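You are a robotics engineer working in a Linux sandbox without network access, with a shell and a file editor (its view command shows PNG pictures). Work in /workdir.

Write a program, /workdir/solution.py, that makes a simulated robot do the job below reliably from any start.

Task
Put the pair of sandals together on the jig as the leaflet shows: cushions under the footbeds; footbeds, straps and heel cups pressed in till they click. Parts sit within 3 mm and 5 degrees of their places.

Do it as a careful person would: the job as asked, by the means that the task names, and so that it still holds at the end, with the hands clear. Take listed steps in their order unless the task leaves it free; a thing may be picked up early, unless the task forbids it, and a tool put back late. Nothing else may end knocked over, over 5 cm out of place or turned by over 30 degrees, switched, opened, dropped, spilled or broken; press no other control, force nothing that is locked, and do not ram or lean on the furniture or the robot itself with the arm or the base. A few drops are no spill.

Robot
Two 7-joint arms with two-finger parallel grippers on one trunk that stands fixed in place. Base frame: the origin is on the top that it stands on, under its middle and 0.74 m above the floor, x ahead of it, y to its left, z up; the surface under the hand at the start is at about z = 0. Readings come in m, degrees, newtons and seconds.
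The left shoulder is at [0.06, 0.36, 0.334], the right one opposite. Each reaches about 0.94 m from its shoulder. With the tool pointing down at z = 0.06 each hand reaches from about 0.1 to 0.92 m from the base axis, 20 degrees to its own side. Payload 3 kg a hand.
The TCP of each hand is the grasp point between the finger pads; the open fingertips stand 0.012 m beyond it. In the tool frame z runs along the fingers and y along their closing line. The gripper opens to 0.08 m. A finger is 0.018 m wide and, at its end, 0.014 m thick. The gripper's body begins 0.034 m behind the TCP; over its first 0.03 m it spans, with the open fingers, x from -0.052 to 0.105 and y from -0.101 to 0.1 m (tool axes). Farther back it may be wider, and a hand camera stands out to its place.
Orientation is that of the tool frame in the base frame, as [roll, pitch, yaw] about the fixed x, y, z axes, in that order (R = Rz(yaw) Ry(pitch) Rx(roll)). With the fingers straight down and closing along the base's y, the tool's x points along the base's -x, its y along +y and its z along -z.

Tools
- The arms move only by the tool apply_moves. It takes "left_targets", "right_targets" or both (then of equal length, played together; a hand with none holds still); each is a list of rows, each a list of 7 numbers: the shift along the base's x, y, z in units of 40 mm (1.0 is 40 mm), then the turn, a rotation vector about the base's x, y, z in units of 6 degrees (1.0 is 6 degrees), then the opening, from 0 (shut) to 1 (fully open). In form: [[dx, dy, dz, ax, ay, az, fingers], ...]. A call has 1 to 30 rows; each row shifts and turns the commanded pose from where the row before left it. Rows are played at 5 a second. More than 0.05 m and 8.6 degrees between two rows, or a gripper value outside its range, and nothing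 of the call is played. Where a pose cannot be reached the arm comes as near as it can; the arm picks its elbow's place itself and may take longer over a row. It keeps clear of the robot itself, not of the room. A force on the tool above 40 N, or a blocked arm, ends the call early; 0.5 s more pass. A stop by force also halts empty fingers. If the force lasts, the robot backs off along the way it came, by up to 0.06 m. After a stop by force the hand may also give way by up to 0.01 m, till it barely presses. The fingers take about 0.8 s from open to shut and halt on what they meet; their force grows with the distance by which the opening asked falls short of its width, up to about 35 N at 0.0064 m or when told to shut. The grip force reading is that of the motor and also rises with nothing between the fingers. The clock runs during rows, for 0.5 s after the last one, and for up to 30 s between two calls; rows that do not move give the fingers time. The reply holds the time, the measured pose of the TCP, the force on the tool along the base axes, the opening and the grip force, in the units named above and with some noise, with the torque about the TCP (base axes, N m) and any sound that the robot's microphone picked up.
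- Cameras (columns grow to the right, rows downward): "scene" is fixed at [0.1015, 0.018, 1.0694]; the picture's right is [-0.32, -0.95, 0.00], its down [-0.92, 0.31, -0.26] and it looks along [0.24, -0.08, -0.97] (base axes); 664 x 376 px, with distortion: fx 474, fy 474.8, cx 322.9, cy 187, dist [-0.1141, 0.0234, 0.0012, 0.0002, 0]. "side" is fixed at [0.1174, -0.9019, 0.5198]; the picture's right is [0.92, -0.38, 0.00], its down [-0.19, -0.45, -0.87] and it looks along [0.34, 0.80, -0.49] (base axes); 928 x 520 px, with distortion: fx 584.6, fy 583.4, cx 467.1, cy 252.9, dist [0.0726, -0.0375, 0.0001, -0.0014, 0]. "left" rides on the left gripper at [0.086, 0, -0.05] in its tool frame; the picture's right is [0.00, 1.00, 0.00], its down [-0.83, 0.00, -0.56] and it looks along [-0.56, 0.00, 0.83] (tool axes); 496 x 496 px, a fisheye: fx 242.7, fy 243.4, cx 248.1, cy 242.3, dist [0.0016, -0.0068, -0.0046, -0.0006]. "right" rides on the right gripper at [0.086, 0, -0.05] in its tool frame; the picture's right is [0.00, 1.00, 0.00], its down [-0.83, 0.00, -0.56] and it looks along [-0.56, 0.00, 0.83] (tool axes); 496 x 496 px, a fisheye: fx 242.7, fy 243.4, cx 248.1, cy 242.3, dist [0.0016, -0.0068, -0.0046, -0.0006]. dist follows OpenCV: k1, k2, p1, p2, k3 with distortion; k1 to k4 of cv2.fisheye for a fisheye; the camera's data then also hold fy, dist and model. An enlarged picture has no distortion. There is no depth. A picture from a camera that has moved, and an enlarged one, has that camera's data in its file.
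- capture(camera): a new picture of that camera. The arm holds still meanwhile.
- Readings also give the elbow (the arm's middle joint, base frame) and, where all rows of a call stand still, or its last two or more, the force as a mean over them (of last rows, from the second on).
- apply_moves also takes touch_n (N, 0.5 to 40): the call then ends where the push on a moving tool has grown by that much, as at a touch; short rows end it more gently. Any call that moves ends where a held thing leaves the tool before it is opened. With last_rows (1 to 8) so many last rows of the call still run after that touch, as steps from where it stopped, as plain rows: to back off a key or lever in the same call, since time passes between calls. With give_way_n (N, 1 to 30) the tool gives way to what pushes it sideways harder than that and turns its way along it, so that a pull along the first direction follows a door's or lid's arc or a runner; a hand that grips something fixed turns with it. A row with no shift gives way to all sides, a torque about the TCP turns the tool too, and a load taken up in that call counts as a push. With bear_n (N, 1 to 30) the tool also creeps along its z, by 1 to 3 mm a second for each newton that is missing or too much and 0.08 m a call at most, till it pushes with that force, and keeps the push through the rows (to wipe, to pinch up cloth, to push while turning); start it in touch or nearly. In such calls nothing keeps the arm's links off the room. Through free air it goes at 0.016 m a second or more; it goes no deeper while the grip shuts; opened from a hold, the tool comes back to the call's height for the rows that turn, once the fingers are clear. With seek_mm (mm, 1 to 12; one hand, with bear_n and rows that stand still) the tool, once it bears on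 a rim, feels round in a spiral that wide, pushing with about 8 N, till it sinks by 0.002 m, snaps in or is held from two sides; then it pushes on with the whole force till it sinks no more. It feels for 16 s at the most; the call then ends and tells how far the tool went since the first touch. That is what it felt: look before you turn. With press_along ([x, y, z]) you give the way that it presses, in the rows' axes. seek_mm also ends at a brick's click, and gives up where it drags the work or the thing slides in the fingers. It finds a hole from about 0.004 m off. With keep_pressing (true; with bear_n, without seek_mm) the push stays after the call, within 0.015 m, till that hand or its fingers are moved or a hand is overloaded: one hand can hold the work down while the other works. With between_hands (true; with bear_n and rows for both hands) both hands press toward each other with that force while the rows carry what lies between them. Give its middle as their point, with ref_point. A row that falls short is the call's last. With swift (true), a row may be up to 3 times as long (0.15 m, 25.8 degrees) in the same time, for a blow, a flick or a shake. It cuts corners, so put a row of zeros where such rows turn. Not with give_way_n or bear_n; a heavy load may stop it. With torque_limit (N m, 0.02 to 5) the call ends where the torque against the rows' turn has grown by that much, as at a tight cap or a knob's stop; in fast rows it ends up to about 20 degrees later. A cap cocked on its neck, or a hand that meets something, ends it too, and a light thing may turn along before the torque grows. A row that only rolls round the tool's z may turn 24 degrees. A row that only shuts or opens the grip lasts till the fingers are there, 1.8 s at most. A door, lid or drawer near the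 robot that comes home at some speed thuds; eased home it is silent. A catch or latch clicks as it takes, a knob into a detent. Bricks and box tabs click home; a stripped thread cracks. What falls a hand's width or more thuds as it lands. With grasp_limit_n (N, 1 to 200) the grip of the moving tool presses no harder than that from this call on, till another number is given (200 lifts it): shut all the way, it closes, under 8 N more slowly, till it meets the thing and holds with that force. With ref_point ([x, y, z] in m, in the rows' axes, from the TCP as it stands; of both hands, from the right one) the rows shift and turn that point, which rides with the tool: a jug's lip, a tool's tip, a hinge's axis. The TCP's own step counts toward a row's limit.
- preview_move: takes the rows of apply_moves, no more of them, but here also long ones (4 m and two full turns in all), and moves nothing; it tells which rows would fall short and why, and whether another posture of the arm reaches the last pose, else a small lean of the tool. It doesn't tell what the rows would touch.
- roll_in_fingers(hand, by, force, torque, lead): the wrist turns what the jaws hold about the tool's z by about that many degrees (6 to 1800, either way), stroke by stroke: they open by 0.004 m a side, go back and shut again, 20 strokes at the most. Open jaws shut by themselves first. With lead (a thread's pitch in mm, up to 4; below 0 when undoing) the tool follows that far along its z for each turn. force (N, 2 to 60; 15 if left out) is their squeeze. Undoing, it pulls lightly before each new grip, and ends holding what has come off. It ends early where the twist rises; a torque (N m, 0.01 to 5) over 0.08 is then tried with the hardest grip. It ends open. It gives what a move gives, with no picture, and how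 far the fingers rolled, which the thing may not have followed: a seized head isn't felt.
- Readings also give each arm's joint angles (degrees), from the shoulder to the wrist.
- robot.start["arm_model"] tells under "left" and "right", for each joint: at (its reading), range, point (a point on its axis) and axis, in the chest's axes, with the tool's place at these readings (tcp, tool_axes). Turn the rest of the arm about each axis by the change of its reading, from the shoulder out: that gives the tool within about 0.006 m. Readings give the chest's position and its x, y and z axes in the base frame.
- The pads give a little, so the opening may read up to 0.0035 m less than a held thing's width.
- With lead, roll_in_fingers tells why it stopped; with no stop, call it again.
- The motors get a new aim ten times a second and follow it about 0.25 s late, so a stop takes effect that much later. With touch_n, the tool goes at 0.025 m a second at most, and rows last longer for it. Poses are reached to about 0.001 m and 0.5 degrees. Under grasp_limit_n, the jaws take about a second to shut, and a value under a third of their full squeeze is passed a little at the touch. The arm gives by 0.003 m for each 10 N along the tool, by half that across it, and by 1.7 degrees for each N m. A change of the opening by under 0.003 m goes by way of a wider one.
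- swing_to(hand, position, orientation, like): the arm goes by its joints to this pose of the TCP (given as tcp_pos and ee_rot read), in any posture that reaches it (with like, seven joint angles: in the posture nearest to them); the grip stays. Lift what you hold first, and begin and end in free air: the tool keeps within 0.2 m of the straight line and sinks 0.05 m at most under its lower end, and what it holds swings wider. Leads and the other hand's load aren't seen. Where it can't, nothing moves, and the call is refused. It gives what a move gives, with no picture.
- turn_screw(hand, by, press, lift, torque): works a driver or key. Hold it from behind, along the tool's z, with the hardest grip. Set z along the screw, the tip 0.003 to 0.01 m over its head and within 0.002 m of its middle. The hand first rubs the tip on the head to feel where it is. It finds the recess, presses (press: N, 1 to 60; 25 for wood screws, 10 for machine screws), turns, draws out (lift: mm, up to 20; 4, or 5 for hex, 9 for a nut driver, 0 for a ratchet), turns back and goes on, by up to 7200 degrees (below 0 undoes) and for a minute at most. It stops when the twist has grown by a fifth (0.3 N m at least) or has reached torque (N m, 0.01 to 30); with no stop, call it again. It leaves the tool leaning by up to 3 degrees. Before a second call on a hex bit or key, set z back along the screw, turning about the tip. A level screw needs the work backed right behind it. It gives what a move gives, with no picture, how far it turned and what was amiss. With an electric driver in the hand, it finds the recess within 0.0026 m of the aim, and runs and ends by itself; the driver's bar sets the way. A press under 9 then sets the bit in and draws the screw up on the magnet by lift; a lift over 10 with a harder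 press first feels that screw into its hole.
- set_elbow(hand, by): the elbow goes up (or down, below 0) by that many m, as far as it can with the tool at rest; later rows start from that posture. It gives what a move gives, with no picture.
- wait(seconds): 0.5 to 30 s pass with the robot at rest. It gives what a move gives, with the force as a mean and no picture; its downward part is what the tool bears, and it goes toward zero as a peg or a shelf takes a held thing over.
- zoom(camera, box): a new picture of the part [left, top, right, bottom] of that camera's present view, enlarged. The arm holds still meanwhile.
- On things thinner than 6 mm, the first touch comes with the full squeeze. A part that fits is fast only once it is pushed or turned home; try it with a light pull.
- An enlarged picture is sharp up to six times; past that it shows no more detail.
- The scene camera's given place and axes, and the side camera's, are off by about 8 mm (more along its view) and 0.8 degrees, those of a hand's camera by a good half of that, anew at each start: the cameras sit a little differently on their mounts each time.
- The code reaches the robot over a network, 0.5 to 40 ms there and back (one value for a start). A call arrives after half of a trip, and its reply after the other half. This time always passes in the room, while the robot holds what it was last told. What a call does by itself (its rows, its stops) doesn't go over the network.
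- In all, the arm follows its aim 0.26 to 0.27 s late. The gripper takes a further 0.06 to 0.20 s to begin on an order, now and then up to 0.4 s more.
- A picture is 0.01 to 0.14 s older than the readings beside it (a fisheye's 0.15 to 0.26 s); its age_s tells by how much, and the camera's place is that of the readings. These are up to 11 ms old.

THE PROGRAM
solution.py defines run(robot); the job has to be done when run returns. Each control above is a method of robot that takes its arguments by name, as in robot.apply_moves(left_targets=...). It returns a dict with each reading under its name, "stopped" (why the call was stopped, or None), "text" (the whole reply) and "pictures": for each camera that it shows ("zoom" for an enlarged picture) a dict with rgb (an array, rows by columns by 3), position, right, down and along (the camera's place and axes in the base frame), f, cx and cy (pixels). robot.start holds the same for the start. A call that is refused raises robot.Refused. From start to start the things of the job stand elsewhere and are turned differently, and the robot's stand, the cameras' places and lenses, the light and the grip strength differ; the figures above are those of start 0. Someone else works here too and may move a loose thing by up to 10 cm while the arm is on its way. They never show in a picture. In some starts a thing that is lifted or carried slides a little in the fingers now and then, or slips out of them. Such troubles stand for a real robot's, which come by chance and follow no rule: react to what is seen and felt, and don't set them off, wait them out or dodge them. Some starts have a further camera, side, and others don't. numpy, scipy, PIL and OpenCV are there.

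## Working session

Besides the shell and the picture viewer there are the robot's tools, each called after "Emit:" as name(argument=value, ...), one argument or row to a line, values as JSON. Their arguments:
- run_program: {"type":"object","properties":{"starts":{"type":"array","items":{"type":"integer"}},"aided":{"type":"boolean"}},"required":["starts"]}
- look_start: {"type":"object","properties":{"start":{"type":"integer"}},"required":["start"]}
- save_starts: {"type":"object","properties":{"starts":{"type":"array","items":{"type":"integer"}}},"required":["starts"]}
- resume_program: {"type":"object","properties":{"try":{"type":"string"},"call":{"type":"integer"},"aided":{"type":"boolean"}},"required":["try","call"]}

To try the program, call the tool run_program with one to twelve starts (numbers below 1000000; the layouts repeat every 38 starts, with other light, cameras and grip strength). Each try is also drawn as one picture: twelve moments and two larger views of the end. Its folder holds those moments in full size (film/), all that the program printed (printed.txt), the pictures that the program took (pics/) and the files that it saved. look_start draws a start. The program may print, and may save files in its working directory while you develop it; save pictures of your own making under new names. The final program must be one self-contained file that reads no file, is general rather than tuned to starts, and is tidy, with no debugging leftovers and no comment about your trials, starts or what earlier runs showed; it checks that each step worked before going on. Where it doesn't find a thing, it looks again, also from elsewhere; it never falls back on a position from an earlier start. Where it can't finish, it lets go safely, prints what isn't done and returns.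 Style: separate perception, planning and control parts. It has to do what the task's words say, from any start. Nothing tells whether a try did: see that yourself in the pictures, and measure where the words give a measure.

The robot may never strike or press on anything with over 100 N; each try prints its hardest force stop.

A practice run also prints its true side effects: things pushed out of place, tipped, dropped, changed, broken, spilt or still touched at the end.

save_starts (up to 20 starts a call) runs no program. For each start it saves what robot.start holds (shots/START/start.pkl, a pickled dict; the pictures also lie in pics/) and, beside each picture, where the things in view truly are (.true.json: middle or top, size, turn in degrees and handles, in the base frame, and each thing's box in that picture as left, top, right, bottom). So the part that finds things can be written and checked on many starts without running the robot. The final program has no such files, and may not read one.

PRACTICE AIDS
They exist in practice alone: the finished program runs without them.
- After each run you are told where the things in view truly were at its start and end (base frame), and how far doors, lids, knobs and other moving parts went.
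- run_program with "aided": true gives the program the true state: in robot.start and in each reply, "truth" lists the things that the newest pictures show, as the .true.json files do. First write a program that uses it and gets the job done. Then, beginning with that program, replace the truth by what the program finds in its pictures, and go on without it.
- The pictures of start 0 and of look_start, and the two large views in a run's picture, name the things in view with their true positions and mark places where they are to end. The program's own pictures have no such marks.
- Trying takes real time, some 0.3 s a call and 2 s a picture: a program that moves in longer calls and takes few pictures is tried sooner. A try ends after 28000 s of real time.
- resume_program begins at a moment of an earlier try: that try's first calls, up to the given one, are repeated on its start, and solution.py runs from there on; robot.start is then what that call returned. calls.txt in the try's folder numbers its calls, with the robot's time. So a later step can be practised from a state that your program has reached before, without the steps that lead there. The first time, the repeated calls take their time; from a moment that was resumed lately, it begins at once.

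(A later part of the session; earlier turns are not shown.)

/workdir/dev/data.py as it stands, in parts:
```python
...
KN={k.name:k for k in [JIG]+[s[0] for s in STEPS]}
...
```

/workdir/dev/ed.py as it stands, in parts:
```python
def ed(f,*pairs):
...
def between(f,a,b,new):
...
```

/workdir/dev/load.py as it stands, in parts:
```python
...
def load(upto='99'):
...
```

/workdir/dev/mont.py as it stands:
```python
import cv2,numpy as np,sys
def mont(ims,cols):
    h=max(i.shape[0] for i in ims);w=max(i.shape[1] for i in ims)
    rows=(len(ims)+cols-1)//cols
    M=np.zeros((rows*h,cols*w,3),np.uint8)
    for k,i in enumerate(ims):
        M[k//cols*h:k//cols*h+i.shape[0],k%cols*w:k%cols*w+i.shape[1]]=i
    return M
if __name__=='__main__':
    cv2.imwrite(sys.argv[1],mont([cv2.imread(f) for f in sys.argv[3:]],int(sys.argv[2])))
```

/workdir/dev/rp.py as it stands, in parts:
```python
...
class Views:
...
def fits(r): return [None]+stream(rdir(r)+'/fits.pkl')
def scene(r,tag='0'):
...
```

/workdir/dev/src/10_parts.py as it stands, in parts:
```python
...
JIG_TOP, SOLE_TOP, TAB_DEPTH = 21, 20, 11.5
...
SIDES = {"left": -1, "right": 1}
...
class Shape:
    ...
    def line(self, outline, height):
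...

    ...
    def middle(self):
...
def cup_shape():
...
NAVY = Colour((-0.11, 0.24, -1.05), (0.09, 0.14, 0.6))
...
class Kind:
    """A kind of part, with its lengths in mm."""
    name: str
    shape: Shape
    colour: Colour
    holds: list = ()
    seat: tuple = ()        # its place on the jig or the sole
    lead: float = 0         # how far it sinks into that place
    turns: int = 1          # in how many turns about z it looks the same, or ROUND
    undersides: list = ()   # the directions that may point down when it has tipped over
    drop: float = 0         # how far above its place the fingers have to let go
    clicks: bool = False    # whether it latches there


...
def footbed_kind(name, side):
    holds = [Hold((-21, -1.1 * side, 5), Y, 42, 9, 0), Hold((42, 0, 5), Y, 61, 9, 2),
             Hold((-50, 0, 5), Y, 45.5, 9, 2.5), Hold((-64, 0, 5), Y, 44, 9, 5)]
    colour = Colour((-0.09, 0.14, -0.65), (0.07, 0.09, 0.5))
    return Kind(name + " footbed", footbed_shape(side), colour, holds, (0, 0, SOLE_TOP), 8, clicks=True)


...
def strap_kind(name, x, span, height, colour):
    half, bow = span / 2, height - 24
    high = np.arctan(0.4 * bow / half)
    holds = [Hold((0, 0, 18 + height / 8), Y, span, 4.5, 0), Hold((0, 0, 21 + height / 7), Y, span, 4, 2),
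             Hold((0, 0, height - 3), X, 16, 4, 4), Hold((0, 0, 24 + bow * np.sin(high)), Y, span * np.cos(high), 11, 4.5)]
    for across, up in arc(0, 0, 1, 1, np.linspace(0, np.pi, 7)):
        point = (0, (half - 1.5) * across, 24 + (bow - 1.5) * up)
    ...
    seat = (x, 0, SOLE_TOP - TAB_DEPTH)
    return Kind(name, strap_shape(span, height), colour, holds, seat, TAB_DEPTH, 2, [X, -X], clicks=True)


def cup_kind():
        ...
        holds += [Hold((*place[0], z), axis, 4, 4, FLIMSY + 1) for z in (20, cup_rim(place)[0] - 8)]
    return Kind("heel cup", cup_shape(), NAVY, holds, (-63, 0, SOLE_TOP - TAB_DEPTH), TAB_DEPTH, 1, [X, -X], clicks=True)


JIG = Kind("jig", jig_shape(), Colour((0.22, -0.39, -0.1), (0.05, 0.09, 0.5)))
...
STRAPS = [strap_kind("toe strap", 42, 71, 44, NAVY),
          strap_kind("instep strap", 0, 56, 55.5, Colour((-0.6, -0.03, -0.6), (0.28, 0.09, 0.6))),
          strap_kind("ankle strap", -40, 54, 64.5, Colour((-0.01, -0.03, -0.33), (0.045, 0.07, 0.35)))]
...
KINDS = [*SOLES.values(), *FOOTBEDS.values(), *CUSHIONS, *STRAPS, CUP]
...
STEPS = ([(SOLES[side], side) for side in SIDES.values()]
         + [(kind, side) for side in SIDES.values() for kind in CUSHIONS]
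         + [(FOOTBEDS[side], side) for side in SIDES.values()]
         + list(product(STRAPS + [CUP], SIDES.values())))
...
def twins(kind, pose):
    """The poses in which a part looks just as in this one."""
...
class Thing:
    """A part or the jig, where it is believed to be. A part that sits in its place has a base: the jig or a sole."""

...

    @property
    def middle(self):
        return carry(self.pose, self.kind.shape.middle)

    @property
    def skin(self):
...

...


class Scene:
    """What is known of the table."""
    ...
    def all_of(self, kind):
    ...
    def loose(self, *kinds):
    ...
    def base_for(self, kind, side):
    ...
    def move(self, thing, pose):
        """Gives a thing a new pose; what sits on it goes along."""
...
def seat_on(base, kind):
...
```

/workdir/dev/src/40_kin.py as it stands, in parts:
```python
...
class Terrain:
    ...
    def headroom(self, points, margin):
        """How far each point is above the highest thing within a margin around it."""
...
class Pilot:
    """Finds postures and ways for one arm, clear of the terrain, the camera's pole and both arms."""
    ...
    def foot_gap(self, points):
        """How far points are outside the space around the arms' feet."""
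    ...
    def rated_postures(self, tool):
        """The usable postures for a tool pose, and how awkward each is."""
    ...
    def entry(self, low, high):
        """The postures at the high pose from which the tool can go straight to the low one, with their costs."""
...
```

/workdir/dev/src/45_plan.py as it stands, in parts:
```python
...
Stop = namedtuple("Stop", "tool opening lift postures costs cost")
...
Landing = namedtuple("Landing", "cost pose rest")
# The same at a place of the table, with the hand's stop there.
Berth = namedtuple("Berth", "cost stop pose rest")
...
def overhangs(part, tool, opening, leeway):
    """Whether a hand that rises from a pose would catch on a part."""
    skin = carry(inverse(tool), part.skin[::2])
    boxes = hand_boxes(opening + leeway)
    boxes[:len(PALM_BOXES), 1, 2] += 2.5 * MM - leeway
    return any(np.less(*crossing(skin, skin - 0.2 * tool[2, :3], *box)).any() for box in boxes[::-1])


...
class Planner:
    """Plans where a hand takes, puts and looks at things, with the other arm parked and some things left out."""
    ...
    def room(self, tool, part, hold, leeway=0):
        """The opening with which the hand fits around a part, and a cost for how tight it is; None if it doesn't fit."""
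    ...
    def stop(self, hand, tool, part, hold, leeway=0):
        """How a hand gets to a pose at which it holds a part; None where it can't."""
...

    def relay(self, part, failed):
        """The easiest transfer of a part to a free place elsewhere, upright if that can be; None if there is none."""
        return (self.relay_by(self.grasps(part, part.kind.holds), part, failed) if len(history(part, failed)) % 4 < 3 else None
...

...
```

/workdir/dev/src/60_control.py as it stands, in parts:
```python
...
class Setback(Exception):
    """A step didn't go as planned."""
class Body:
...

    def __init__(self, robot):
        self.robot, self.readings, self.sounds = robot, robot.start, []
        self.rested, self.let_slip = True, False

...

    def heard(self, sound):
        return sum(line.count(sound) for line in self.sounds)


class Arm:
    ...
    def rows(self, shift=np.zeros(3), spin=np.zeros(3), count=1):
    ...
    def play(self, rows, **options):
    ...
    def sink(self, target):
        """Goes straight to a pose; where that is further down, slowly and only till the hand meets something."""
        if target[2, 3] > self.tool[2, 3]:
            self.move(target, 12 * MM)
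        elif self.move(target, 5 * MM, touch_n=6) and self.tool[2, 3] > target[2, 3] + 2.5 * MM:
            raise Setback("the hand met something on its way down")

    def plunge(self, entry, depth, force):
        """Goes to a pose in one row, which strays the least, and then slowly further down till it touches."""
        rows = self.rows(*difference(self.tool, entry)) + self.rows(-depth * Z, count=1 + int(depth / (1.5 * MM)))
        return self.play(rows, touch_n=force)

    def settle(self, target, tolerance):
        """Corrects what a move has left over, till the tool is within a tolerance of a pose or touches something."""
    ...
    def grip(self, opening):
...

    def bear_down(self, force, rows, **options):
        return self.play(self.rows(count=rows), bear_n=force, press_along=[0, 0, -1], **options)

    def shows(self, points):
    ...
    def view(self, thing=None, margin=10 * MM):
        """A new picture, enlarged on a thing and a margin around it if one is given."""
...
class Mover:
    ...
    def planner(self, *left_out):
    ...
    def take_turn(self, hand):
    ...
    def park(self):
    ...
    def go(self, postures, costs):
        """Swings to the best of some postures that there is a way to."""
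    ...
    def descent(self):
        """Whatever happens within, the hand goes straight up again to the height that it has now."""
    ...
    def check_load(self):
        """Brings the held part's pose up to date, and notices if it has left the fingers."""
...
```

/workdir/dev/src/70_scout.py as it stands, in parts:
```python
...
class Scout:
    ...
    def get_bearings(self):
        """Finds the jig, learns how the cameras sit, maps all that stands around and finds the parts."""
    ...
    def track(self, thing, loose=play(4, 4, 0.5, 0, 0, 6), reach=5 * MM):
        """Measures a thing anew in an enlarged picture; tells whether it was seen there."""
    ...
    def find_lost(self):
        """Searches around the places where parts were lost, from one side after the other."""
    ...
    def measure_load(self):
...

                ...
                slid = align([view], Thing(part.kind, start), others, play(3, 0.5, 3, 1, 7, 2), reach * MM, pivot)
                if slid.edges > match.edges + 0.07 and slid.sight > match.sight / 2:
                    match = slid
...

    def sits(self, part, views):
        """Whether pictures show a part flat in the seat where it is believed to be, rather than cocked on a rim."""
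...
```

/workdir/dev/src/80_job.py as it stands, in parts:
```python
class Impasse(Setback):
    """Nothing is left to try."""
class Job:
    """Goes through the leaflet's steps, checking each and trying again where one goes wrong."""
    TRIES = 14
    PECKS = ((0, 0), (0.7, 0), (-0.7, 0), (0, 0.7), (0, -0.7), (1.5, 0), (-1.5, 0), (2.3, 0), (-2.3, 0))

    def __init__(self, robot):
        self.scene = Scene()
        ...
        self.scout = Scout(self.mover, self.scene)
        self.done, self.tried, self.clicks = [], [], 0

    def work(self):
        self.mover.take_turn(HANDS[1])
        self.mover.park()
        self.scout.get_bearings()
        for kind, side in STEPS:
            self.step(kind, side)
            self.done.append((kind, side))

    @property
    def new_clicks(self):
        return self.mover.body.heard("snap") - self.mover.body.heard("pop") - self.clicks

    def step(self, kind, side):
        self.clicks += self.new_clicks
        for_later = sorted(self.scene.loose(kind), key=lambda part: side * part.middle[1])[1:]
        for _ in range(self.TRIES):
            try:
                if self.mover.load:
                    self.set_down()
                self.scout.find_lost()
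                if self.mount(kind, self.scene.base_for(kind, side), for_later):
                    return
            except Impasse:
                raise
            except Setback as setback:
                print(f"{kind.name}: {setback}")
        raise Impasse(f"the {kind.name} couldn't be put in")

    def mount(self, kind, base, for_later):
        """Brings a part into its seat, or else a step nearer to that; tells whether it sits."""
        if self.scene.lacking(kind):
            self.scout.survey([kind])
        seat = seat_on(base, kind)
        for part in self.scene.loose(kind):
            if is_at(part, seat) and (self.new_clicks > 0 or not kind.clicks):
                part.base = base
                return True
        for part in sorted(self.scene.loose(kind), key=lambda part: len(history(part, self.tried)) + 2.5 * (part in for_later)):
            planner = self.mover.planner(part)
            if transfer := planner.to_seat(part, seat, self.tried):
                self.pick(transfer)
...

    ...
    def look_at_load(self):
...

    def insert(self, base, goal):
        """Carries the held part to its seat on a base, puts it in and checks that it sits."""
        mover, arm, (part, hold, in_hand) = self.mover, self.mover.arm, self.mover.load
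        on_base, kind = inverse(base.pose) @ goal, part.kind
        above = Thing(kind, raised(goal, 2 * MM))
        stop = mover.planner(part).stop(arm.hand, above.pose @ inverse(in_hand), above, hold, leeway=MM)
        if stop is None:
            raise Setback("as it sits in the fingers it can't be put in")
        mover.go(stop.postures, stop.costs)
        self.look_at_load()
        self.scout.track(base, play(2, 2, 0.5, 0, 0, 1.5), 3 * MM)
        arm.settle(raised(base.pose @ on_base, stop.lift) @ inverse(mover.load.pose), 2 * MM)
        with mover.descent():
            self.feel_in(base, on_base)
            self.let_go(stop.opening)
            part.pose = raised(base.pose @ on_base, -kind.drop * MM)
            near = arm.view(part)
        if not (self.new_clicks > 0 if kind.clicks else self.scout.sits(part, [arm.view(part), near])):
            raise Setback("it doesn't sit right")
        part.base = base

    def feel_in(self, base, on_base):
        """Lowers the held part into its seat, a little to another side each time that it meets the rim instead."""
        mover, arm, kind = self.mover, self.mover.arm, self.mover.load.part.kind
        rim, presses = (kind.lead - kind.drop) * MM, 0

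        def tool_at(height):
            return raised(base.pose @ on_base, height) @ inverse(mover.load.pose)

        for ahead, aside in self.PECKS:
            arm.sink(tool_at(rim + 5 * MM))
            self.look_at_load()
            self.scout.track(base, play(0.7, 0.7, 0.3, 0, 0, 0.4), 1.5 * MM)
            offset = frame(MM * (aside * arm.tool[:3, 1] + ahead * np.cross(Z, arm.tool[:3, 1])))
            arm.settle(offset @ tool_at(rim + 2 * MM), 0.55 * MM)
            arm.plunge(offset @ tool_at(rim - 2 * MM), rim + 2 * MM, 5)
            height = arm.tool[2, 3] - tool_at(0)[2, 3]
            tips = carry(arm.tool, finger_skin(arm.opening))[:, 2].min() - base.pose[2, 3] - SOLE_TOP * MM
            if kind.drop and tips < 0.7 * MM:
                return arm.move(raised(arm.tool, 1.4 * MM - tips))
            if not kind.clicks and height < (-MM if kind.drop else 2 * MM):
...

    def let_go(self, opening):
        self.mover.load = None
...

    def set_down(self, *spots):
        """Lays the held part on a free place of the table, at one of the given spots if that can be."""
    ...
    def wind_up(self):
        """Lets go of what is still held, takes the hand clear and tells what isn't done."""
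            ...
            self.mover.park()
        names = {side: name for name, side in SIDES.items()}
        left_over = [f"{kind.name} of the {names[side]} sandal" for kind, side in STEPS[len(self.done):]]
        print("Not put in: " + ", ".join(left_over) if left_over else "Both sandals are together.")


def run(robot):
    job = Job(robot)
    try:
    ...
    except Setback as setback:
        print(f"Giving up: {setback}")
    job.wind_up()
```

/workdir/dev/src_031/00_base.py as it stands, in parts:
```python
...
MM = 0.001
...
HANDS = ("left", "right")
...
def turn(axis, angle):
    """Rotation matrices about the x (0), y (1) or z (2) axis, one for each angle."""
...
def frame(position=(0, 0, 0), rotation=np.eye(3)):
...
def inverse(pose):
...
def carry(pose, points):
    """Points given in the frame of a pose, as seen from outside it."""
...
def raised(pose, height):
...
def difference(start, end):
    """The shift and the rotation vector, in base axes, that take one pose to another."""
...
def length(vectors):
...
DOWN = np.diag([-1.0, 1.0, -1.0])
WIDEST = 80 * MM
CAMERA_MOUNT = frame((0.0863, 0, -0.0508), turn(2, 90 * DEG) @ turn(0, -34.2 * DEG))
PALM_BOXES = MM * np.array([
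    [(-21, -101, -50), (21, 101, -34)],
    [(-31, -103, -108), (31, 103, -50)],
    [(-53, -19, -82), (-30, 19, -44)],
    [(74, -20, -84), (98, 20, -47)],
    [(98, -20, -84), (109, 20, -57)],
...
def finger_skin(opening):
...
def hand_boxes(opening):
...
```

```bash
cd /workdir/dev; for f in ../runs/03[12]*/dev.txt; do grep -E " pick |measure_load|as it sits" $f | grep -B2 "as it sits" | grep -v "as it sits\|^--" | cut -c1-150 | sed "s/^/${f:8:11}/"; done; cat why.py | head -40
```

```text
031_start17  262.4 pick right ball cushion at [0.18 0.27 0.  ] lean 0 hold [0. 0. 6.] w36 tilt 23 cost 4.0 lift 0.050
031_start17  278.4   #31 measure_load ball cushion e0.95 c0.51 s0.88 d [-0.1 -0.4  0.1  0.  -0.1 -0. ] TRUE-err [-0.1 -0.1 -0.4] yaw 0.0 tilt 0.4/0 
031_start25  595.7 pick left heel cushion at [0.44 0.14 0.  ] lean 0 hold [0. 0. 6.] w28 tilt 0 cost 4.1 lift 0.050
031_start25  610.9   #64 measure_load*1 heel cushion e0.94 c0.80 s0.78 d [-0.1  0.9  0.9  2.4 -2.  -0. ] TRUE-err [-0.4  0.5  0. ] yaw -0.0 tilt 3.1/4 
031_start25  619.8 pick left heel cushion at [0.44 0.14 0.01] lean 0 hold [0. 0. 6.] w28 tilt 0 cost 5.4 lift 0.050
031_start25  640.0   #70 measure_load heel cushion e0.95 c0.84 s0.75 d [ 0.   0.  -0.1  0.  -0.3  0. ] TRUE-err [ 0.3  0.  -0.2] yaw -0.0 tilt 0.6/0 
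032_start18  265.8 pick right right sole at [ 0.31 -0.42  0.01] lean 0 hold [-22.  -1.  12.] w61 tilt 40 cost 8.7 lift 0.050
032_start18  310.1   #15 measure_load right sole e0.88 c0.66 s0.59 d [-0.4 -0.3  0.   0.2 -0.2  0.2] TRUE-err [-0.1 -0.2 -0.1] yaw 0.0 tilt 0.2/0 
032_start18  367.9 pick right right sole at [ 0.31 -0.42  0.01] lean 0 hold [ 40 -28  17] w24 tilt 14 cost 11.7 lift 0.050
032_start18  412.2   #20 measure_load right sole e0.82 c0.80 s0.84 d [-0.3  0.7  0.2  0.3  0.1  0.1] TRUE-err [ 0.4 -0.4  0.5] yaw -0.7 tilt 0.4/0 
032_start18  471.2 pick right right sole at [ 0.31 -0.42  0.01] lean 0 hold [40 28 17] w24 tilt 23 cost 13.8 lift 0.050
032_start18  516.3   #25 measure_load right sole e0.74 c0.66 s0.80 d [-0.3 -0.6  0.4 -0.3 -0.2 -0.4] TRUE-err [ 0.   0.5 -0.2] yaw -0.4 tilt 0.3/0 
032_start18  574.8 pick left right sole at [ 0.31 -0.42  0.01] lean 0 hold [40 28 17] w24 tilt 14 cost 17.1 lift 0.050
032_start18  628.1   #30 measure_load right sole e0.84 c0.68 s0.56 d [-0.3 -0.1  0.3 -0.1  0.2 -1.3] TRUE-err [-0.1 -0.3 -0. ] yaw 0.6 tilt 0.2/0 
032_start18  683.5 pick left right sole at [ 0.3  -0.43  0.01] lean 0 hold [40 28 17] w24 tilt 14 cost 20.3 lift 0.050
032_start18  732.3   #35 measure_load right sole e0.76 c0.74 s0.68 d [-0.  -0.9  0.2 -0.2 -0.3 -0.3] TRUE-err [-0.1  0.5  0.5] yaw 0.0 tilt 0.1/0 
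032_start32  232.3 pick right heel cushion at [0.16 0.27 0.  ] lean 0 hold [0. 0. 6.] w28 tilt 32 cost 8.0 lift 0.050
032_start32  251.2   #21 measure_load heel cushion e0.91 c0.80 s0.88 d [ 0.3 -0.1  0.1 -2.2 -3.   0.2] TRUE-err [-0.5  0.2 -0.5] yaw -0.0 tilt 3.9/1 
032_start34  224.8 pick right heel cushion at [0.1  0.23 0.  ] lean 0 hold [0. 0. 6.] w28 tilt 32 cost 9.1 lift 0.054
032_start34  244.8   #21 measure_load heel cushion e0.85 c0.91 s0.88 d [ 0.2 -0.4 -0.  -4.3 -2.4  0.1] TRUE-err [-0.5  1.4 -1.3] yaw -0.0 tilt 4.7/0 
032_start36  319.5 pick left ball cushion at [ 0.16 -0.05  0.  ] lean 0 hold [0. 0. 6.] w36 tilt 23 cost 4.8 lift 0.050
032_start36  339.3   #35 measure_load*1 ball cushion e0.92 c0.78 s0.86 d [ 1.2 -0.1  1.8  3.3 -1.9 -1.5] TRUE-err [0.2 0.3 1.1] yaw 0.0 tilt 4.0/4 
032_start36  350.5 pick left ball cushion at [ 0.38 -0.01  0.01] lean 0 hold [0. 0. 6.] w36 tilt 14 cost 6.1 lift 0.050
032_start36  365.8   #41 measure_load ball cushion e0.95 c0.37 s0.85 d [ 0.1 -0.1  0.6  0.5 -0.2 -0. ] TRUE-err [-0.5 -0.4  0.8] yaw -0.0 tilt 0.2/0 
from t_plan import *
import collections
def why(chains,sc,part,top=4):
    P=Planner(chains,sc,part); pil=P.pilots['left']; fg=pil.foot_gap
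    pil.foot_gap=lambda p: fg(p)+(1 if p.shape==Pilot.HAND_SKIN.shape else 0)
    L=[]
    for cost,hold,tools in P.grasps(part,part.kind.holds):
        T=list(tools)
        for tool in T[:1]+T[1:][-1:]:
            g=fg(carry(tool,Pilot.HAND_SKIN)); L.append((g.min(),Pilot.HAND_SKIN[g.argmin()],hold,tool))
    L.sort(key=lambda x:-x[0]); print(part.kind.name,part.middle,'fit terrain:',len(L),'and foot:',sum(l[0]>MM for l in L))
    for g,pt,hold,tool in L[:top]:
        o=[]
        for h in HANDS:
            q=chains[h].postures(tool); o.append(f"{h[0]}:{len(q)}"+(f" gap {P.pilots[h].body_gap(q).max()*1000:.0f} stop {P.stop(h,tool,part,hold) is not None}" if len(q) else ''))
        print(f'  foot {g*1000:.1f}',(pt*1000).round(),'hold',[h is hold for h in part.kind.holds].index(True),'z',tool[:3,2].round(2),'x',tool[:3,0].round(2),*o)
def nearest(sc,x,y): return min(sc.things,key=lambda t:length(t.middle[:2]-(x,y)))
if __name__=='__main__':
    A=sys.argv[1:]
    for s,x,y in zip(A[::3],A[1::3],A[2::3]):
        ch,sc=scene(*s.split(':')) if '_' in s else scene_for(int(s)); print(s,end=' '); why(ch,sc,nearest(sc,float(x),float(y)))sed: -e expression #1, char 16: unknown option to 's'
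sed: -e expression #1, char 16: unknown option to 's'
sed: -e expression #1, char 16: unknown option to 's'
sed: -e expression #1, char 16: unknown option to 's'
sed: -e expression #1, char 16: unknown option to 's'
```

```bash
cd /workdir/dev; cat > t_sits.py <<'E'
from rp import *
import re
for f in sorted(glob.glob('/workdir/runs/03[12]*/dev.txt')):
    r=f.split('/')[3]
    if r=='032_start27': continue
    for l in open(f):
        if 'step ====' in l: side=int(l.split(' real')[0].split()[-1])
        if ' pick ' in l and 'tilt' in l: t=int(float(l.split()[0])); hand=l.split()[2]; hp=np.array(re.search(r'hold \[(.*?)\]',l).group(1).split(),float)
        m=re.search(r'#(\d+) measure_load',l)
        if m: n=int(m.group(1))
        if 'as it sits' in l:
            ch,sc=scene(r,'t%d'%t); F=fits(r)[n]; v=Views(r)[F['views'][0]]; kind=KN[F['kind']]
            part=min(sc.loose(kind),key=lambda p:length(p.middle-F['pose'][:3,3])); in_hand=inverse(v.tool)@F['out'][0]
            hold=min(kind.holds,key=lambda h:length(hp-h.point))
            P=Planner(ch,sc,part); seat=seat_on(sc.base_for(kind,side),kind); o=[]
            for ih in (inverse(v.tool)@F['pose'],in_hand):
              s=''
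              for g in twins(kind,raised(seat,(kind.drop+2)*MM)):
                tool=g@inverse(ih); room=P.room(tool,Thing(kind,g),hold,MM); st=P.stop(hand,tool,Thing(kind,g),hold,MM)
                s+='+' if st else 'k' if room else 'f' if P.foot_gap(carry(tool,Pilot.HAND_SKIN)).min()<-2*MM else 'r'
                if kind.turns==1: s+=f' foot {P.foot_gap(carry(tool,Pilot.HAND_SKIN)).min()/MM:.1f} low {len(P.pilots[hand].rated_postures(tool)[0])}'
              o.append(s)
            print(r,t,kind.name,hand,o)
E
timeout 500 python3 t_sits.py
```

```text
031_start17 262 ball cushion right ['r++r+++++r++', 'r++r+++++r++']
031_start25 595 heel cushion left ['ff+fff+++fff', 'ffrfffrrrffr']
031_start25 619 heel cushion left ['+++ffkff+fff', '+++fffff+fff']
032_start18 265 right sole right ['r foot 56.0 low 60', 'r foot 57.1 low 60']
032_start18 367 right sole right ['+ foot 66.7 low 38', 'r foot 66.7 low 38']
032_start18 471 right sole right ['+ foot 138.2 low 58', 'r foot 138.7 low 60']
032_start18 574 right sole left ['+ foot 80.3 low 16', 'r foot 80.3 low 15']
032_start18 683 right sole left ['r foot 51.8 low 16', 'r foot 52.1 low 16']
032_start2 379 ball cushion right ['+++r+++++r++', '+++r+++++r++']
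032_start2 487 ball cushion right ['+++rr+++rr++', '+++rr+++rr++']
032_start32 232 heel cushion right ['r++r++k+++r+', 'rr+r++k+rrrr']
032_start34 224 heel cushion right ['++++++k+++++', 'rr++++k+rrrr']
032_start36 319 ball cushion left ['ffffffff+r+f', 'ffffffffrrrf']
032_start36 350 ball cushion left ['ffrr+fffffff', 'ffrr+fffffff']
```

```bash
cd /workdir/dev; python3 - <<'E'
s=open('t_sits.py').read()
s=s.replace("""                if kind.turns==1: s+=f' foot {P.foot_gap(carry(tool,Pilot.HAND_SKIN)).min()/MM:.1f} low {len(P.pilots[hand].rated_postures(tool)[0])}'""",
"""                if s[-1]=='r' and s.count('(')<2:
                    palm=carry(tool,PALM_SKIN); h=P.terrain.headroom(palm,4*MM); op=hold.width*MM+7*MM; fi=carry(tool,finger_skin(op)); hf=P.terrain.headroom(fi,2*MM)
                    s+=f'(palm {h.min()/MM:.1f}{palm[h.argmin()].round(2) if h.min()<.002 else ""} fing {hf.min()/MM:.1f} over {overhangs(Thing(kind,g),tool,op,MM)})'""")
open('t_sits.py','w').write(s)
E
timeout 500 python3 t_sits.py | cut -c1-330; cat smap.py | head -20
```

```text
031_start17 262 ball cushion right ['r(palm 0.7[0.49 0.08 0.07] fing 3.5 over False)++r(palm 23.9 fing -4.5 over False)+++++r++', 'r(palm 0.3[0.49 0.08 0.06] fing 3.4 over False)++r(palm 23.8 fing -4.6 over False)+++++r++']
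031_start25 595 heel cushion left ['ff+fff+++fff', 'ffr(palm 41.9 fing -0.2 over False)fffr(palm 46.0 fing -0.2 over False)rrffr']
031_start25 619 heel cushion left ['+++ffkff+fff', '+++fffff+fff']
032_start18 265 right sole right ['r(palm 15.1 fing 8.2 over True)', 'r(palm 14.6 fing 8.0 over True)']
032_start18 367 right sole right ['+', 'r(palm 34.6 fing 13.5 over True)']
032_start18 471 right sole right ['+', 'r(palm 23.3 fing 13.6 over True)']
032_start18 574 right sole left ['+', 'r(palm 34.6 fing 13.3 over True)']
032_start18 683 right sole left ['r(palm 34.8 fing 13.6 over True)', 'r(palm 34.9 fing 13.3 over True)']
032_start2 379 ball cushion right ['+++r(palm 42.4 fing -4.1 over False)+++++r(palm 42.4 fing -4.1 over False)++', '+++r(palm 41.9 fing -4.6 over False)+++++r(palm 41.7 fing -4.2 over False)++']
032_start2 487 ball cushion right ['+++r(palm 29.2 fing -4.2 over False)r(palm 37.3 fing -0.5 over False)+++rr++', '+++r(palm 29.5 fing -4.9 over False)r(palm 37.1 fing -0.8 over False)+++rr++']
032_start32 232 heel cushion right ['r(palm 1.0[0.41 0.07 0.05] fing 3.0 over False)++r(palm 36.1 fing -2.5 over False)++k+++r+', 'r(palm -7.0[0.41 0.07 0.04] fing 2.7 over False)r(palm -0.8[0.39 0.1  0.04] fing 2.7 over False)+r++k+rrrr']
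032_start34 224 heel cushion right ['++++++k+++++', 'r(palm -3.3[0.41 0.07 0.05] fing 3.8 over False)r(palm -2.2[0.39 0.1  0.04] fing 3.8 over False)++++k+rrrr']
032_start36 319 ball cushion left ['ffffffff+r(palm 23.0 fing -5.4 over False)+f', 'ffffffffr(palm 15.8 fing -3.1 over False)r(palm 16.6 fing -9.6 over False)rf']
032_start36 350 ball cushion left ['ffr(palm 37.0 fing -0.8 over False)r(palm 39.4 fing -5.2 over False)+fffffff', 'ffr(palm 36.3 fing -1.4 over False)r(palm 37.9 fing -5.9 over False)+fffffff']
from rp import *
import sys
def smap(r,tag='end',K=500):
    ch,sc=scene(r,tag); im=np.full((int(1.2*K),int(2.2*K),3),255,np.uint8)
    def px(p): return np.c_[(1.1-p[:,1])*K,(1.0-p[:,0])*K].astype(int)
    for u in px(sc.bare[::2]): cv2.circle(im,tuple(map(int,u)),1,(235,235,235),-1)
    P=sc.obstacles[np.argsort(sc.obstacles[:,2])]; C=cv2.applyColorMap((np.clip(P[:,2]/.33,0,1)*255).astype(np.uint8)[:,None],cv2.COLORMAP_JET)[:,0]
    for u,c,p in zip(px(P),C,P): cv2.circle(im,tuple(map(int,u)),1,(0,0,0) if p[2]>1 else tuple(map(int,c)),-1)
    for t in sc.things:
        for u in px(t.sparse_skin): cv2.circle(im,tuple(map(int,u)),1,(200,0,200),-1)
    for x in np.arange(0,1.01,.1): cv2.line(im,(0,int((1-x)*K)),(15,int((1-x)*K)),0); cv2.putText(im,f'{x:.1f}',(16,int((1-x)*K)+4),0,.35,0)
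    for y in np.arange(-1,1.01,.2): cv2.putText(im,f'|{y:.1f}',(int((1.1-y)*K),im.shape[0]-4),0,.35,0)
    cv2.putText(im,str(r),(60,20),0,.6,0); return im
if __name__=='__main__':
    ims=[smap(r,K=450) for r in sys.argv[1:]]; ims+=[ims[0]*0]*(len(ims)%2)
    cv2.imwrite('/workdir/pics/m1.png',np.vstack([np.hstack(ims[i:i+2]) for i in range(0,len(ims),2)]))
```

```bash
cd /workdir/dev; cp -r src src_032; python3 - <<'E'
from ed import *
ed('00_base.py','''WIDEST = 80 * MM
''','''WIDEST, FINGERTIP = 80 * MM, 12.5 * MM
''')
ed('10_parts.py','''    clicks: bool = False    # whether it latches there
''','''    crown: tuple = ()       # where it can be pressed, if it is one that latches

    @property
    def clicks(self):
        return bool(self.crown)
''',
'''(0, 0, SOLE_TOP), 8, clicks=True)''','''(0, 0, SOLE_TOP), 8, crown=(21, 0, 8))''',
'''TAB_DEPTH, 2, [X, -X], clicks=True)''','''TAB_DEPTH, 2, [X, -X], crown=(0, 0, height))''',
'''    return Kind("heel cup", cup_shape(), NAVY, holds, (-63, 0, SOLE_TOP - TAB_DEPTH), TAB_DEPTH, 1, [X, -X], clicks=True)''',
'''    seat = (-63, 0, SOLE_TOP - TAB_DEPTH)
    return Kind("heel cup", cup_shape(), NAVY, holds, seat, TAB_DEPTH, 1, [X, -X], crown=(-24, 0, 52))''')
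ed('45_plan.py','''    boxes = hand_boxes(opening + leeway)
    boxes[:len(PALM_BOXES), 1, 2] += 2.5 * MM - leeway
''','''    boxes = hand_boxes(opening) + [[leeway], [-leeway]]
    boxes[:len(PALM_BOXES), 1, 2] += 2.5 * MM
''',
'''    def relay(self, part, failed):
''','''    def seating(self, hand, load, goal):
        """How a hand puts a part, as it now sits in the fingers, at a goal pose or one that looks the same, or None."""
        for pose in twins(load.part.kind, goal):
            above = Thing(load.part.kind, raised(pose, 2 * MM))
            if stop := self.stop(hand, above.pose @ inverse(load.pose), above, load.hold, leeway=MM):
                return Berth(stop.cost, stop, pose, raised(pose, -above.kind.drop * MM))
        return None

    def pressing(self, hand, part):
        """How a hand sets its shut fingertips on a part's crown; None where it can't."""
        for rotation in turn(2, [0, np.pi]) @ DOWN:
            tool = part.pose @ frame(np.multiply(part.kind.crown, MM) + FINGERTIP * Z, rotation)
            postures, costs = self.pilots[hand].entry(tool, raised(tool, 0.08))
            if len(postures):
                return Stop(tool, 0, 0.08, postures, costs, 0)
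        return None

    def relay(self, part, failed):
''',
'''# The same at a place of the table, with the hand's stop there.''','''# The same at a place of the table or at a seat, with the hand's stop there.''')
ed('60_control.py','''    def heard(self, sound):
        return sum(line.count(sound) for line in self.sounds)
''','''    @property
    def latched(self):
        """How many parts have been heard to click in and not to come loose again."""
        return sum(line.count("snap") - line.count("pop") for line in self.sounds)
''',
'''        return self.play(rows, touch_n=force)
''','''        if "blocked" in (self.play(rows, touch_n=force) or ""):
            raise Setback("the arm is blocked")
''',
'''            self.move(target, 12 * MM)

    def swing(''','''            self.move(target, 12 * MM, touch_n=8)

    def swing(''',
'''    def bear_down(self, force, rows, **options):
        return self.play(self.rows(count=rows), bear_n=force, press_along=[0, 0, -1], **options)
''','''    def bear_down(self, force, target):
        """Presses down, and meanwhile makes up for how far the tool has strayed to the side of a pose."""
        aside = np.clip(difference(self.tool, target)[0] * (1, 1, 0), -3 * MM, 3 * MM)
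        self.play(self.rows(aside, count=8), bear_n=force, press_along=[0, 0, -1])
''')
ed('70_scout.py','''                if slid.edges > match.edges + 0.07 and slid.sight > match.sight / 2:''','''                if slid.edges > match.edges + 0.07 and slid.sight > match.sight / 2 and slid.colour > 0.25:''')
between('80_job.py','    def work(self):','    def mount(self','''    def work(self):
        self.mover.take_turn(HANDS[1])
        self.mover.park()
        self.scout.get_bearings()
        for kind, side in STEPS:
            self.step(kind, side)
            self.done.append((kind, side))
            self.clicks += kind.clicks
            self.make_fast(self.scene.base_for(kind, side))

    @property
    def new_clicks(self):
        return self.mover.body.latched - self.clicks

    def step(self, kind, side):
        for_later = sorted(self.scene.loose(kind), key=lambda part: side * part.middle[1])[1:]
        for _ in range(self.TRIES):
            try:
                if self.mover.load:
                    self.set_down()
                self.scout.find_lost()
                if self.mount(kind, self.scene.base_for(kind, side), for_later):
                    return
            except Impasse:
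                raise
            except Setback as setback:
                print(f"Trying again: {setback}.")
        raise Impasse(f"the {kind.name} couldn't be put in")

    def make_fast(self, base):
        """Presses the parts on a base home again, one by one, while one of them has been heard to come loose."""
        riders = [part for kind in KINDS for part in self.scene.all_of(kind) if part.base is base and kind.clicks]
        for hand, part in product(HANDS, riders):
            if self.new_clicks < 0 and (stop := self.mover.planner().pressing(hand, part)):
                with suppress(Setback):
                    self.press(hand, stop)
        if self.new_clicks < 0:
            self.doubts.append(f"a part on the {base.kind.name} came loose and didn't click in again")
        self.clicks += self.new_clicks

    def press(self, hand, stop):
        self.mover.take_turn(hand)
        self.mover.go(stop.postures, stop.costs)
        arm = self.mover.arm
        arm.grip(stop.opening)
        arm.settle(raised(stop.tool, stop.lift), MM)
        with self.mover.descent():
            arm.sink(raised(stop.tool, 3 * MM))
            arm.bear_down(self.PRESSES[0], stop.tool)

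''')
ed('80_job.py','''    def __init__(self, robot):
        self.scene = Scene()''','''    PRESSES = (12, 12, 14, 18, 22)

    def __init__(self, robot):
        self.scene = Scene()''','''(2.3, 0), (-2.3, 0))

    PRESSES''','''(2.3, 0), (-2.3, 0))
    PRESSES''','''self.done, self.tried, self.clicks = [], [], 0''','''self.done, self.doubts, self.tried, self.clicks = [], [], [], 0''')
between('80_job.py','    def insert(self','    def let_go(self','''    def insert(self, base, goal):
        """Carries the held part to its seat on a base, puts it in and checks that it sits."""
        mover, arm, part = self.mover, self.mover.arm, self.mover.load.part
        berth = mover.planner(part).seating(arm.hand, mover.load, goal)
        if berth is None:
            raise Setback(f"the {part.kind.name} can't be put in as it sits in the fingers")
        stop, on_base = berth.stop, inverse(base.pose) @ berth.pose
        mover.go(stop.postures, stop.costs)
        self.look_at_load()
        self.scout.track(base, play(2, 2, 0.5, 0, 0, 1.5), 3 * MM)
        arm.settle(raised(base.pose @ on_base, stop.lift) @ inverse(mover.load.pose), 2 * MM)
        with mover.descent():
            self.feel_in(base, on_base)
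            latched = mover.body.latched
            self.let_go(stop.opening)
            part.pose = raised(base.pose @ on_base, -part.kind.drop * MM)
            views = [] if part.kind.clicks else [arm.view(part)]
        if not (self.scout.sits(part, [arm.view(part), *views]) if views else mover.body.latched >= latched):
            raise Setback(f"the {part.kind.name} doesn't sit right")
        part.base = base

    def feel_in(self, base, on_base):
        """Lowers the held part into its seat, a little to another side each time that it meets the rim instead."""
        mover, arm, kind = self.mover, self.mover.arm, self.mover.load.part.kind
        rim, bottomed = (kind.lead - kind.drop) * MM, 0

        def tool_at(height):
            return raised(base.pose @ on_base, height) @ inverse(mover.load.pose)

        for ahead, aside in self.PECKS:
            arm.sink(tool_at(rim + 5 * MM))
            self.look_at_load()
            self.scout.track(base, play(0.7, 0.7, 0.3, 0, 0, 0.4), 1.5 * MM)
            offset = frame(MM * (aside * arm.tool[:3, 1] + ahead * np.cross(Z, arm.tool[:3, 1])))
            arm.settle(offset @ tool_at(rim + 2 * MM), 0.55 * MM)
            latched = mover.body.latched
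            arm.plunge(offset @ tool_at(rim - 2 * MM), rim + 2 * MM, 5)
            height = arm.tool[2, 3] - tool_at(0)[2, 3]
            tips = carry(arm.tool, finger_skin(arm.opening))[:, 2].min() - base.pose[2, 3] - SOLE_TOP * MM
            if kind.drop and tips < 0.7 * MM:
                arm.move(raised(arm.tool, 1.4 * MM - tips))
                return
            if not kind.clicks and height < (-MM if kind.drop else 2 * MM):
                return
            if kind.clicks and height < 2.5 * MM:
                bottomed += 1
                for force in self.PRESSES:
                    if mover.body.latched <= latched:
                        arm.bear_down(force, tool_at(0))
            if mover.body.latched > latched:
                return
            mover.check_load()
            if bottomed == 2:
                break
        raise Setback(f"the {kind.name} doesn't go into its place")

''')
between('80_job.py','        names = {side: name','def run(robot)','''        names = {side: name for name, side in SIDES.items()}
        open_points = [f"the {names[side]} sandal lacks its {kind.name.removeprefix(names[side] + ' ')}"
                       for kind, side in STEPS[len(self.done):]] + self.doubts
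        print(f"Not done: {'; '.join(open_points)}." if open_points else "Both sandals are together.")


''')
ed('80_job.py','''print(f"Giving up: {setback}")''','''print(f"Giving up: {setback}.")''')
E
cat build.sh; python3 --version; cat > inject.py <<'E'

def run(robot):
    import pickle
    global _START
    d=pickle.load(open('/workdir/runs/032_start27/scene_t589.pkl','rb')); e=pickle.load(open('/workdir/runs/032_start27/scene_0.pkl','rb'))
    st=pickle.load(open('/workdir/shots/27/start.pkl','rb'))
    robot.start.setdefault('arm_model',d['model']); robot.start['pictures']={h:robot.capture(camera=h)['pictures'][h] for h in HANDS}
    _START=robot.start
    job=Job(robot); _J[0]=job; sc=job.scene; KN={k.name:k for k in [JIG]+KINDS}
    sc.things=[Thing(KN[n],p,m) for n,p,m,b in d['things']]
    for t,x in zip(sc.things,d['things']): t.base=None if x[3] is None else sc.things[x[3]]
    sc.obstacles=e['obstacles'].astype(float); sc.bare=e['bare'].astype(float)
    for h,a in job.mover.arms.items(): a.eye.correction,a.eye.cast=d['eyes'][h]
    job.mover.arm=arm=job.mover.arms['right']; arm.fingers=0
    base=sc.base_for(STRAPS[1],1); part=sc.loose(STRAPS[1])[0]; part.pose=seat_on(base,part.kind); part.base=base
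    arm.grip(.065); arm.move(raised(arm.tool,.07)); job.clicks=1
    print('new',job.new_clicks); job.make_fast(base); print(job.mover.body.latched,job.doubts)
    for kind,side in STEPS[-4:]:
        job.step(kind,side); job.clicks+=1; job.make_fast(sc.base_for(kind,side))
    job.done=STEPS; job.wind_up()
E
./build.sh inject.py; tail -5 ../solution.py
```

```text
#!/bin/bash
cd /workdir/dev; cat src/*.py > ../solution.py; if [ "$1" != final ]; then cat hooks.py $1 >> ../solution.py; fi; python -m pyflakes ../solution.py 2>/dev/null | head; python -m py_compile ../solution.py; wc -l ../solution.py
Python 3.13.15
2370 ../solution.py
    arm.grip(.065); arm.move(raised(arm.tool,.07)); job.clicks=1
    print('new',job.new_clicks); job.make_fast(base); print(job.mover.body.latched,job.doubts)
    for kind,side in STEPS[-4:]:
        job.step(kind,side); job.clicks+=1; job.make_fast(sc.base_for(kind,side))
    job.done=STEPS; job.wind_up()
```

Emit:
resume_program(
  try="032_start27",
  call=563,
  aided=true,
)

```text
start 27: the program ran to its end; ended at 806 s after 149 calls; force stops 0; side effects: none; picture: runs/037_start27/film.png
truly, at the start (base frame, m): sandal jig middle [0.335, 0.01, 0.016], turned -90.0 degrees; left sandal sole middle [0.322, 0.189, 0.014], turned 2.0 degrees; heel cushion middle [0.167, 0.13, 0.005], turned 159.0 degrees; ball cushion middle [0.493, 0.377, 0.005], turned -152.0 degrees; right sandal sole middle [0.336, -0.167, 0.014], turned -4.0 degrees; heel cushion middle [0.398, -0.348, 0.005], turned 101.0 degrees; ball cushion middle [0.191, -0.18, 0.005], turned -24.0 degrees; left footbed middle [0.325, 0.282, 0.004], turned 0.0 degrees; toe strap middle [0.474, 0.264, 0.022], turned -65.0 degrees; instep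 strap middle [0.569, 0.308, 0.028], turned -43.0 degrees; ankle strap middle [0.457, 0.172, 0.032], turned 19.0 degrees; heel cup middle [0.354, 0.378, 0.026], turned 19.0 degrees; right footbed middle [0.334, -0.264, 0.004], turned -1.0 degrees; toe strap middle [0.489, -0.314, 0.022], turned 0.0 degrees; instep strap middle [0.124, -0.235, 0.008], turned 64.0 degrees; ankle strap middle [0.497, -0.128, 0.032], turned -15.0 degrees
truly, at the end (base frame, m): sandal jig middle [0.335, 0.01, 0.016], turned -90.0 degrees; left sandal sole middle [0.342, 0.065, 0.035], turned 0.0 degrees; right sandal sole middle [0.342, -0.046, 0.035], turned 0.0 degrees; left footbed middle [0.343, 0.065, 0.045], turned -1.0 degrees; toe strap middle [0.384, 0.065, 0.052], turned 0.0 degrees; instep strap middle [0.342, 0.066, 0.058], turned 0.0 degrees; ankle strap middle [0.302, 0.066, 0.062], turned 0.0 degrees; heel cup middle [0.265, 0.066, 0.056], turned 0.0 degrees; right footbed middle [0.343, -0.046, 0.045], turned 0.0 degrees; toe strap middle [0.384, -0.046, 0.052], turned 0.0 degrees; instep strap middle [0.342, -0.046, 0.058], turned 0.0 degrees; ankle strap middle [0.302, -0.046, 0.062], turned 0.0 degrees; heel cup middle [0.265, -0.046, 0.056], turned 0.0 degrees
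new -2
1 []
Trying again: the hand met something on its way down.
Both sandals are together.
```

```bash
cd /workdir; d=$(ls -d runs/*_start27 | tail -1); echo $d; awk '/step ====/{exit} {print}' $d/dev.txt | cut -c1-170; grep -E "step ====|SETBACK|heard" $d/dev.txt | cut -c1-170
```

```text
runs/037_start27
  627.1     apply 1x [0. 0. 0.] f65  [0.3576, -0.0461, 0.0658] F [-0.1, 0.6, -0.4] op 0.0657  ['heard: pop'] 
  628.3     apply 3x [ 0.  0. 70.] f65  [0.3573, -0.0473, 0.1321] F [-0.1, -0.1, 0.9] op 0.0657   
  632.7     swing   [0.4388, -0.3602, 0.6273] F [0.3, -0.4, -0.6] op 0.0657   [ -1. -25.   1. 100.   0. 105.  -0.]
  635.2     swing   [0.3635, -0.0467, 0.1412] F [-0.3, -0.4, 0.8] op 0.07   [ 49.  12.   4. 136.  -2.  33.  54.]
  636.5     apply 1x [0. 0. 0.] f0  [0.3634, -0.0468, 0.1412] F [0.2, 0.7, 0.0] op 0.0   
  639.4     apply 16x [  0.1   0.1 -76.9] f0 {'touch_n': 6} [0.363, -0.0467, 0.0973] F [0.2, -0.3, -0.6] op 0.0 row 11 (left hand): TOUCH ['heard: snap'] 
  640.3     apply 2x [ 0.   0.  43.9] f0  [0.3638, -0.0458, 0.1412] F [-0.7, 0.2, -0.3] op 0.0   
  641.3     swing   [0.3847, -0.047, 0.1656] F [0.6, -0.1, -0.3] op 0.0   [ 41.  10.  10. 133.  -3.  37.  53.]
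  645.1     apply 16x [ -0.2   0.2 -76.8] f0 {'touch_n': 6} [0.384, -0.0477, 0.089] F [0.3, -0.9, 0.2] op 0.0   
  647.2     apply 8x [0.5 0.9 0. ] f0 {'bear_n': 12} [0.3844, -0.0479, 0.0856] F [-3.4, 0.8, 11.2] op 0.0   
  648.6     apply 4x [ 0.  0. 80.] f0  [0.3856, -0.0463, 0.1606] F [-0.3, 0.7, -0.4] op 0.0   
  649.5     swing   [0.342, -0.0465, 0.1773] F [0.0, 0.7, -0.4] op 0.0   [ 42.   5.  13. 138.  -2.  37.  56.]
  653.3     apply 16x [  0.5   0.  -77. ] f0 {'touch_n': 6} [0.3427, -0.0466, 0.1011] F [0.6, -0.4, -0.3] op 0.0   
  655.4     apply 8x [-0.2  0.1  0. ] f0 {'bear_n': 12} [0.3433, -0.0465, 0.0977] F [-2.4, 3.4, 11.7] op 0.0  ['heard: snap'] 
  656.8     apply 4x [ 0.   0.  79.6] f0  [0.3422, -0.0453, 0.175] F [0.9, -0.5, 0.0] op 0.0   
  627.1     apply 1x [0. 0. 0.] f65  [0.3576, -0.0461, 0.0658] F [-0.1, 0.6, -0.4] op 0.0657  ['heard: pop'] 
  639.4     apply 16x [  0.1   0.1 -76.9] f0 {'touch_n': 6} [0.363, -0.0467, 0.0973] F [0.2, -0.3, -0.6] op 0.0 row 11 (left hand): TOUCH ['heard: snap'] 
  655.4     apply 8x [-0.2  0.1  0. ] f0 {'bear_n': 12} [0.3433, -0.0465, 0.0977] F [-2.4, 3.4, 11.7] op 0.0  ['heard: snap'] 
  656.8 step ======== ankle strap -1 real 22 cpu 1
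  680.8     apply 11x [  0.3  -0.2 -18. ] f0 {'touch_n': 5} [0.3037, 0.0655, 0.0626] F [0.3, 0.4, -0.2] op 0.0531 row 9 (left hand): TOUCH ['heard: snap'] 
  682.9 step ======== ankle strap 1 real 46 cpu 2
  711.2     apply 11x [  0.3   0.3 -17.8] f0 {'touch_n': 5} [0.3023, -0.0471, 0.0634] F [-0.3, 0.0, 1.0] op 0.0531 row 10 (right hand): TOUCH ['heard: snap'] 
  713.5 step ======== heel cup -1 real 73 cpu 3
  726.4 SETBACK in pick : the hand met something on its way down [66. 71.  4. 41. -5. 69. 50.]
  763.1     apply 11x [  0.4  -0.3 -17.9] f0 {'touch_n': 5} [0.2733, 0.0663, 0.066] F [0.3, -0.9, 0.2] op 0.0515 row 11 (right hand): TOUCH ['heard: snap'] 
  765.2 step ======== heel cup 1 real 114 cpu 6
  797.6     apply 11x [  0.3  -0.2 -17.6] f0 {'touch_n': 5} [0.2527, -0.046, 0.0756] F [-0.3, -0.6, 0.9] op 0.0043 row 10 (right hand): TOUCH ['heard: snap'] 
```

```bash
cd /workdir; grep -h -B2 "met something" runs/037_start27/dev.txt runs/032_start{2,36,34,32,6,19}/dev.txt | grep -v "^--"| cut -c1-200
```

```text
  725.4     apply 5x [  0.4   0.3 -20.4] f66 {'touch_n': 6} [0.3619, 0.3831, 0.0482] F [1.1, 0.7, 0.8] op 0.066 row 5 (right hand): TOUCH  
  726.4     apply 2x [ 0.   0.  42.2] f66  [0.3623, 0.3817, 0.0893] F [-0.6, 0.3, -0.4] op 0.0659   
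  726.4 SETBACK in pick : the hand met something on its way down [66. 71.  4. 41. -5. 69. 50.]
  546.9     apply 10x [ -0.1  -0.4 -45.2] f0 {'touch_n': 6} [0.3346, -0.245, 0.0659] F [0.3, 0.6, -0.1] op 0.0 row 10 (left hand): the held thing left the tool  
  547.9     apply 2x [ 0.   0.  41.1] f0  [0.3344, -0.2456, 0.1054] F [0.1, 0.8, -0.5] op 0.0   
  547.9 SETBACK in insert : the hand met something on its way down [  62.   37.    3.  100.   -2.   43. -113.]
  860.7     apply 7x [  0.8  -0.5 -33.5] f0 {'touch_n': 6} [0.3363, -0.2436, 0.0963] F [0.0, 0.7, 0.9] op 0.0154 row 7 (right hand): TOUCH  
  861.7     apply 2x [ 0.   0.  29.9] f0  [0.3358, -0.243, 0.125] F [-0.8, -0.8, -0.2] op 0.0154   
  861.7 SETBACK in insert : the hand met something on its way down [ 12.  -4.  24. 159. -33.  53. -28.]
  386.7     apply 4x [ -1.3  -0.5 -19.7] f50 {'touch_n': 6} [0.3792, -0.0092, 0.0314] F [-0.5, 0.6, 0.1] op 0.0505 row 3 (left hand): TOUCH  
  387.6     apply 2x [ 0.   0.  47.6] f50  [0.3771, -0.0088, 0.0796] F [0.7, 0.0, -0.3] op 0.0505   
  387.6 SETBACK in pick : the hand met something on its way down [   9.   25.   36.  133.   -9.   37. -129.]
```

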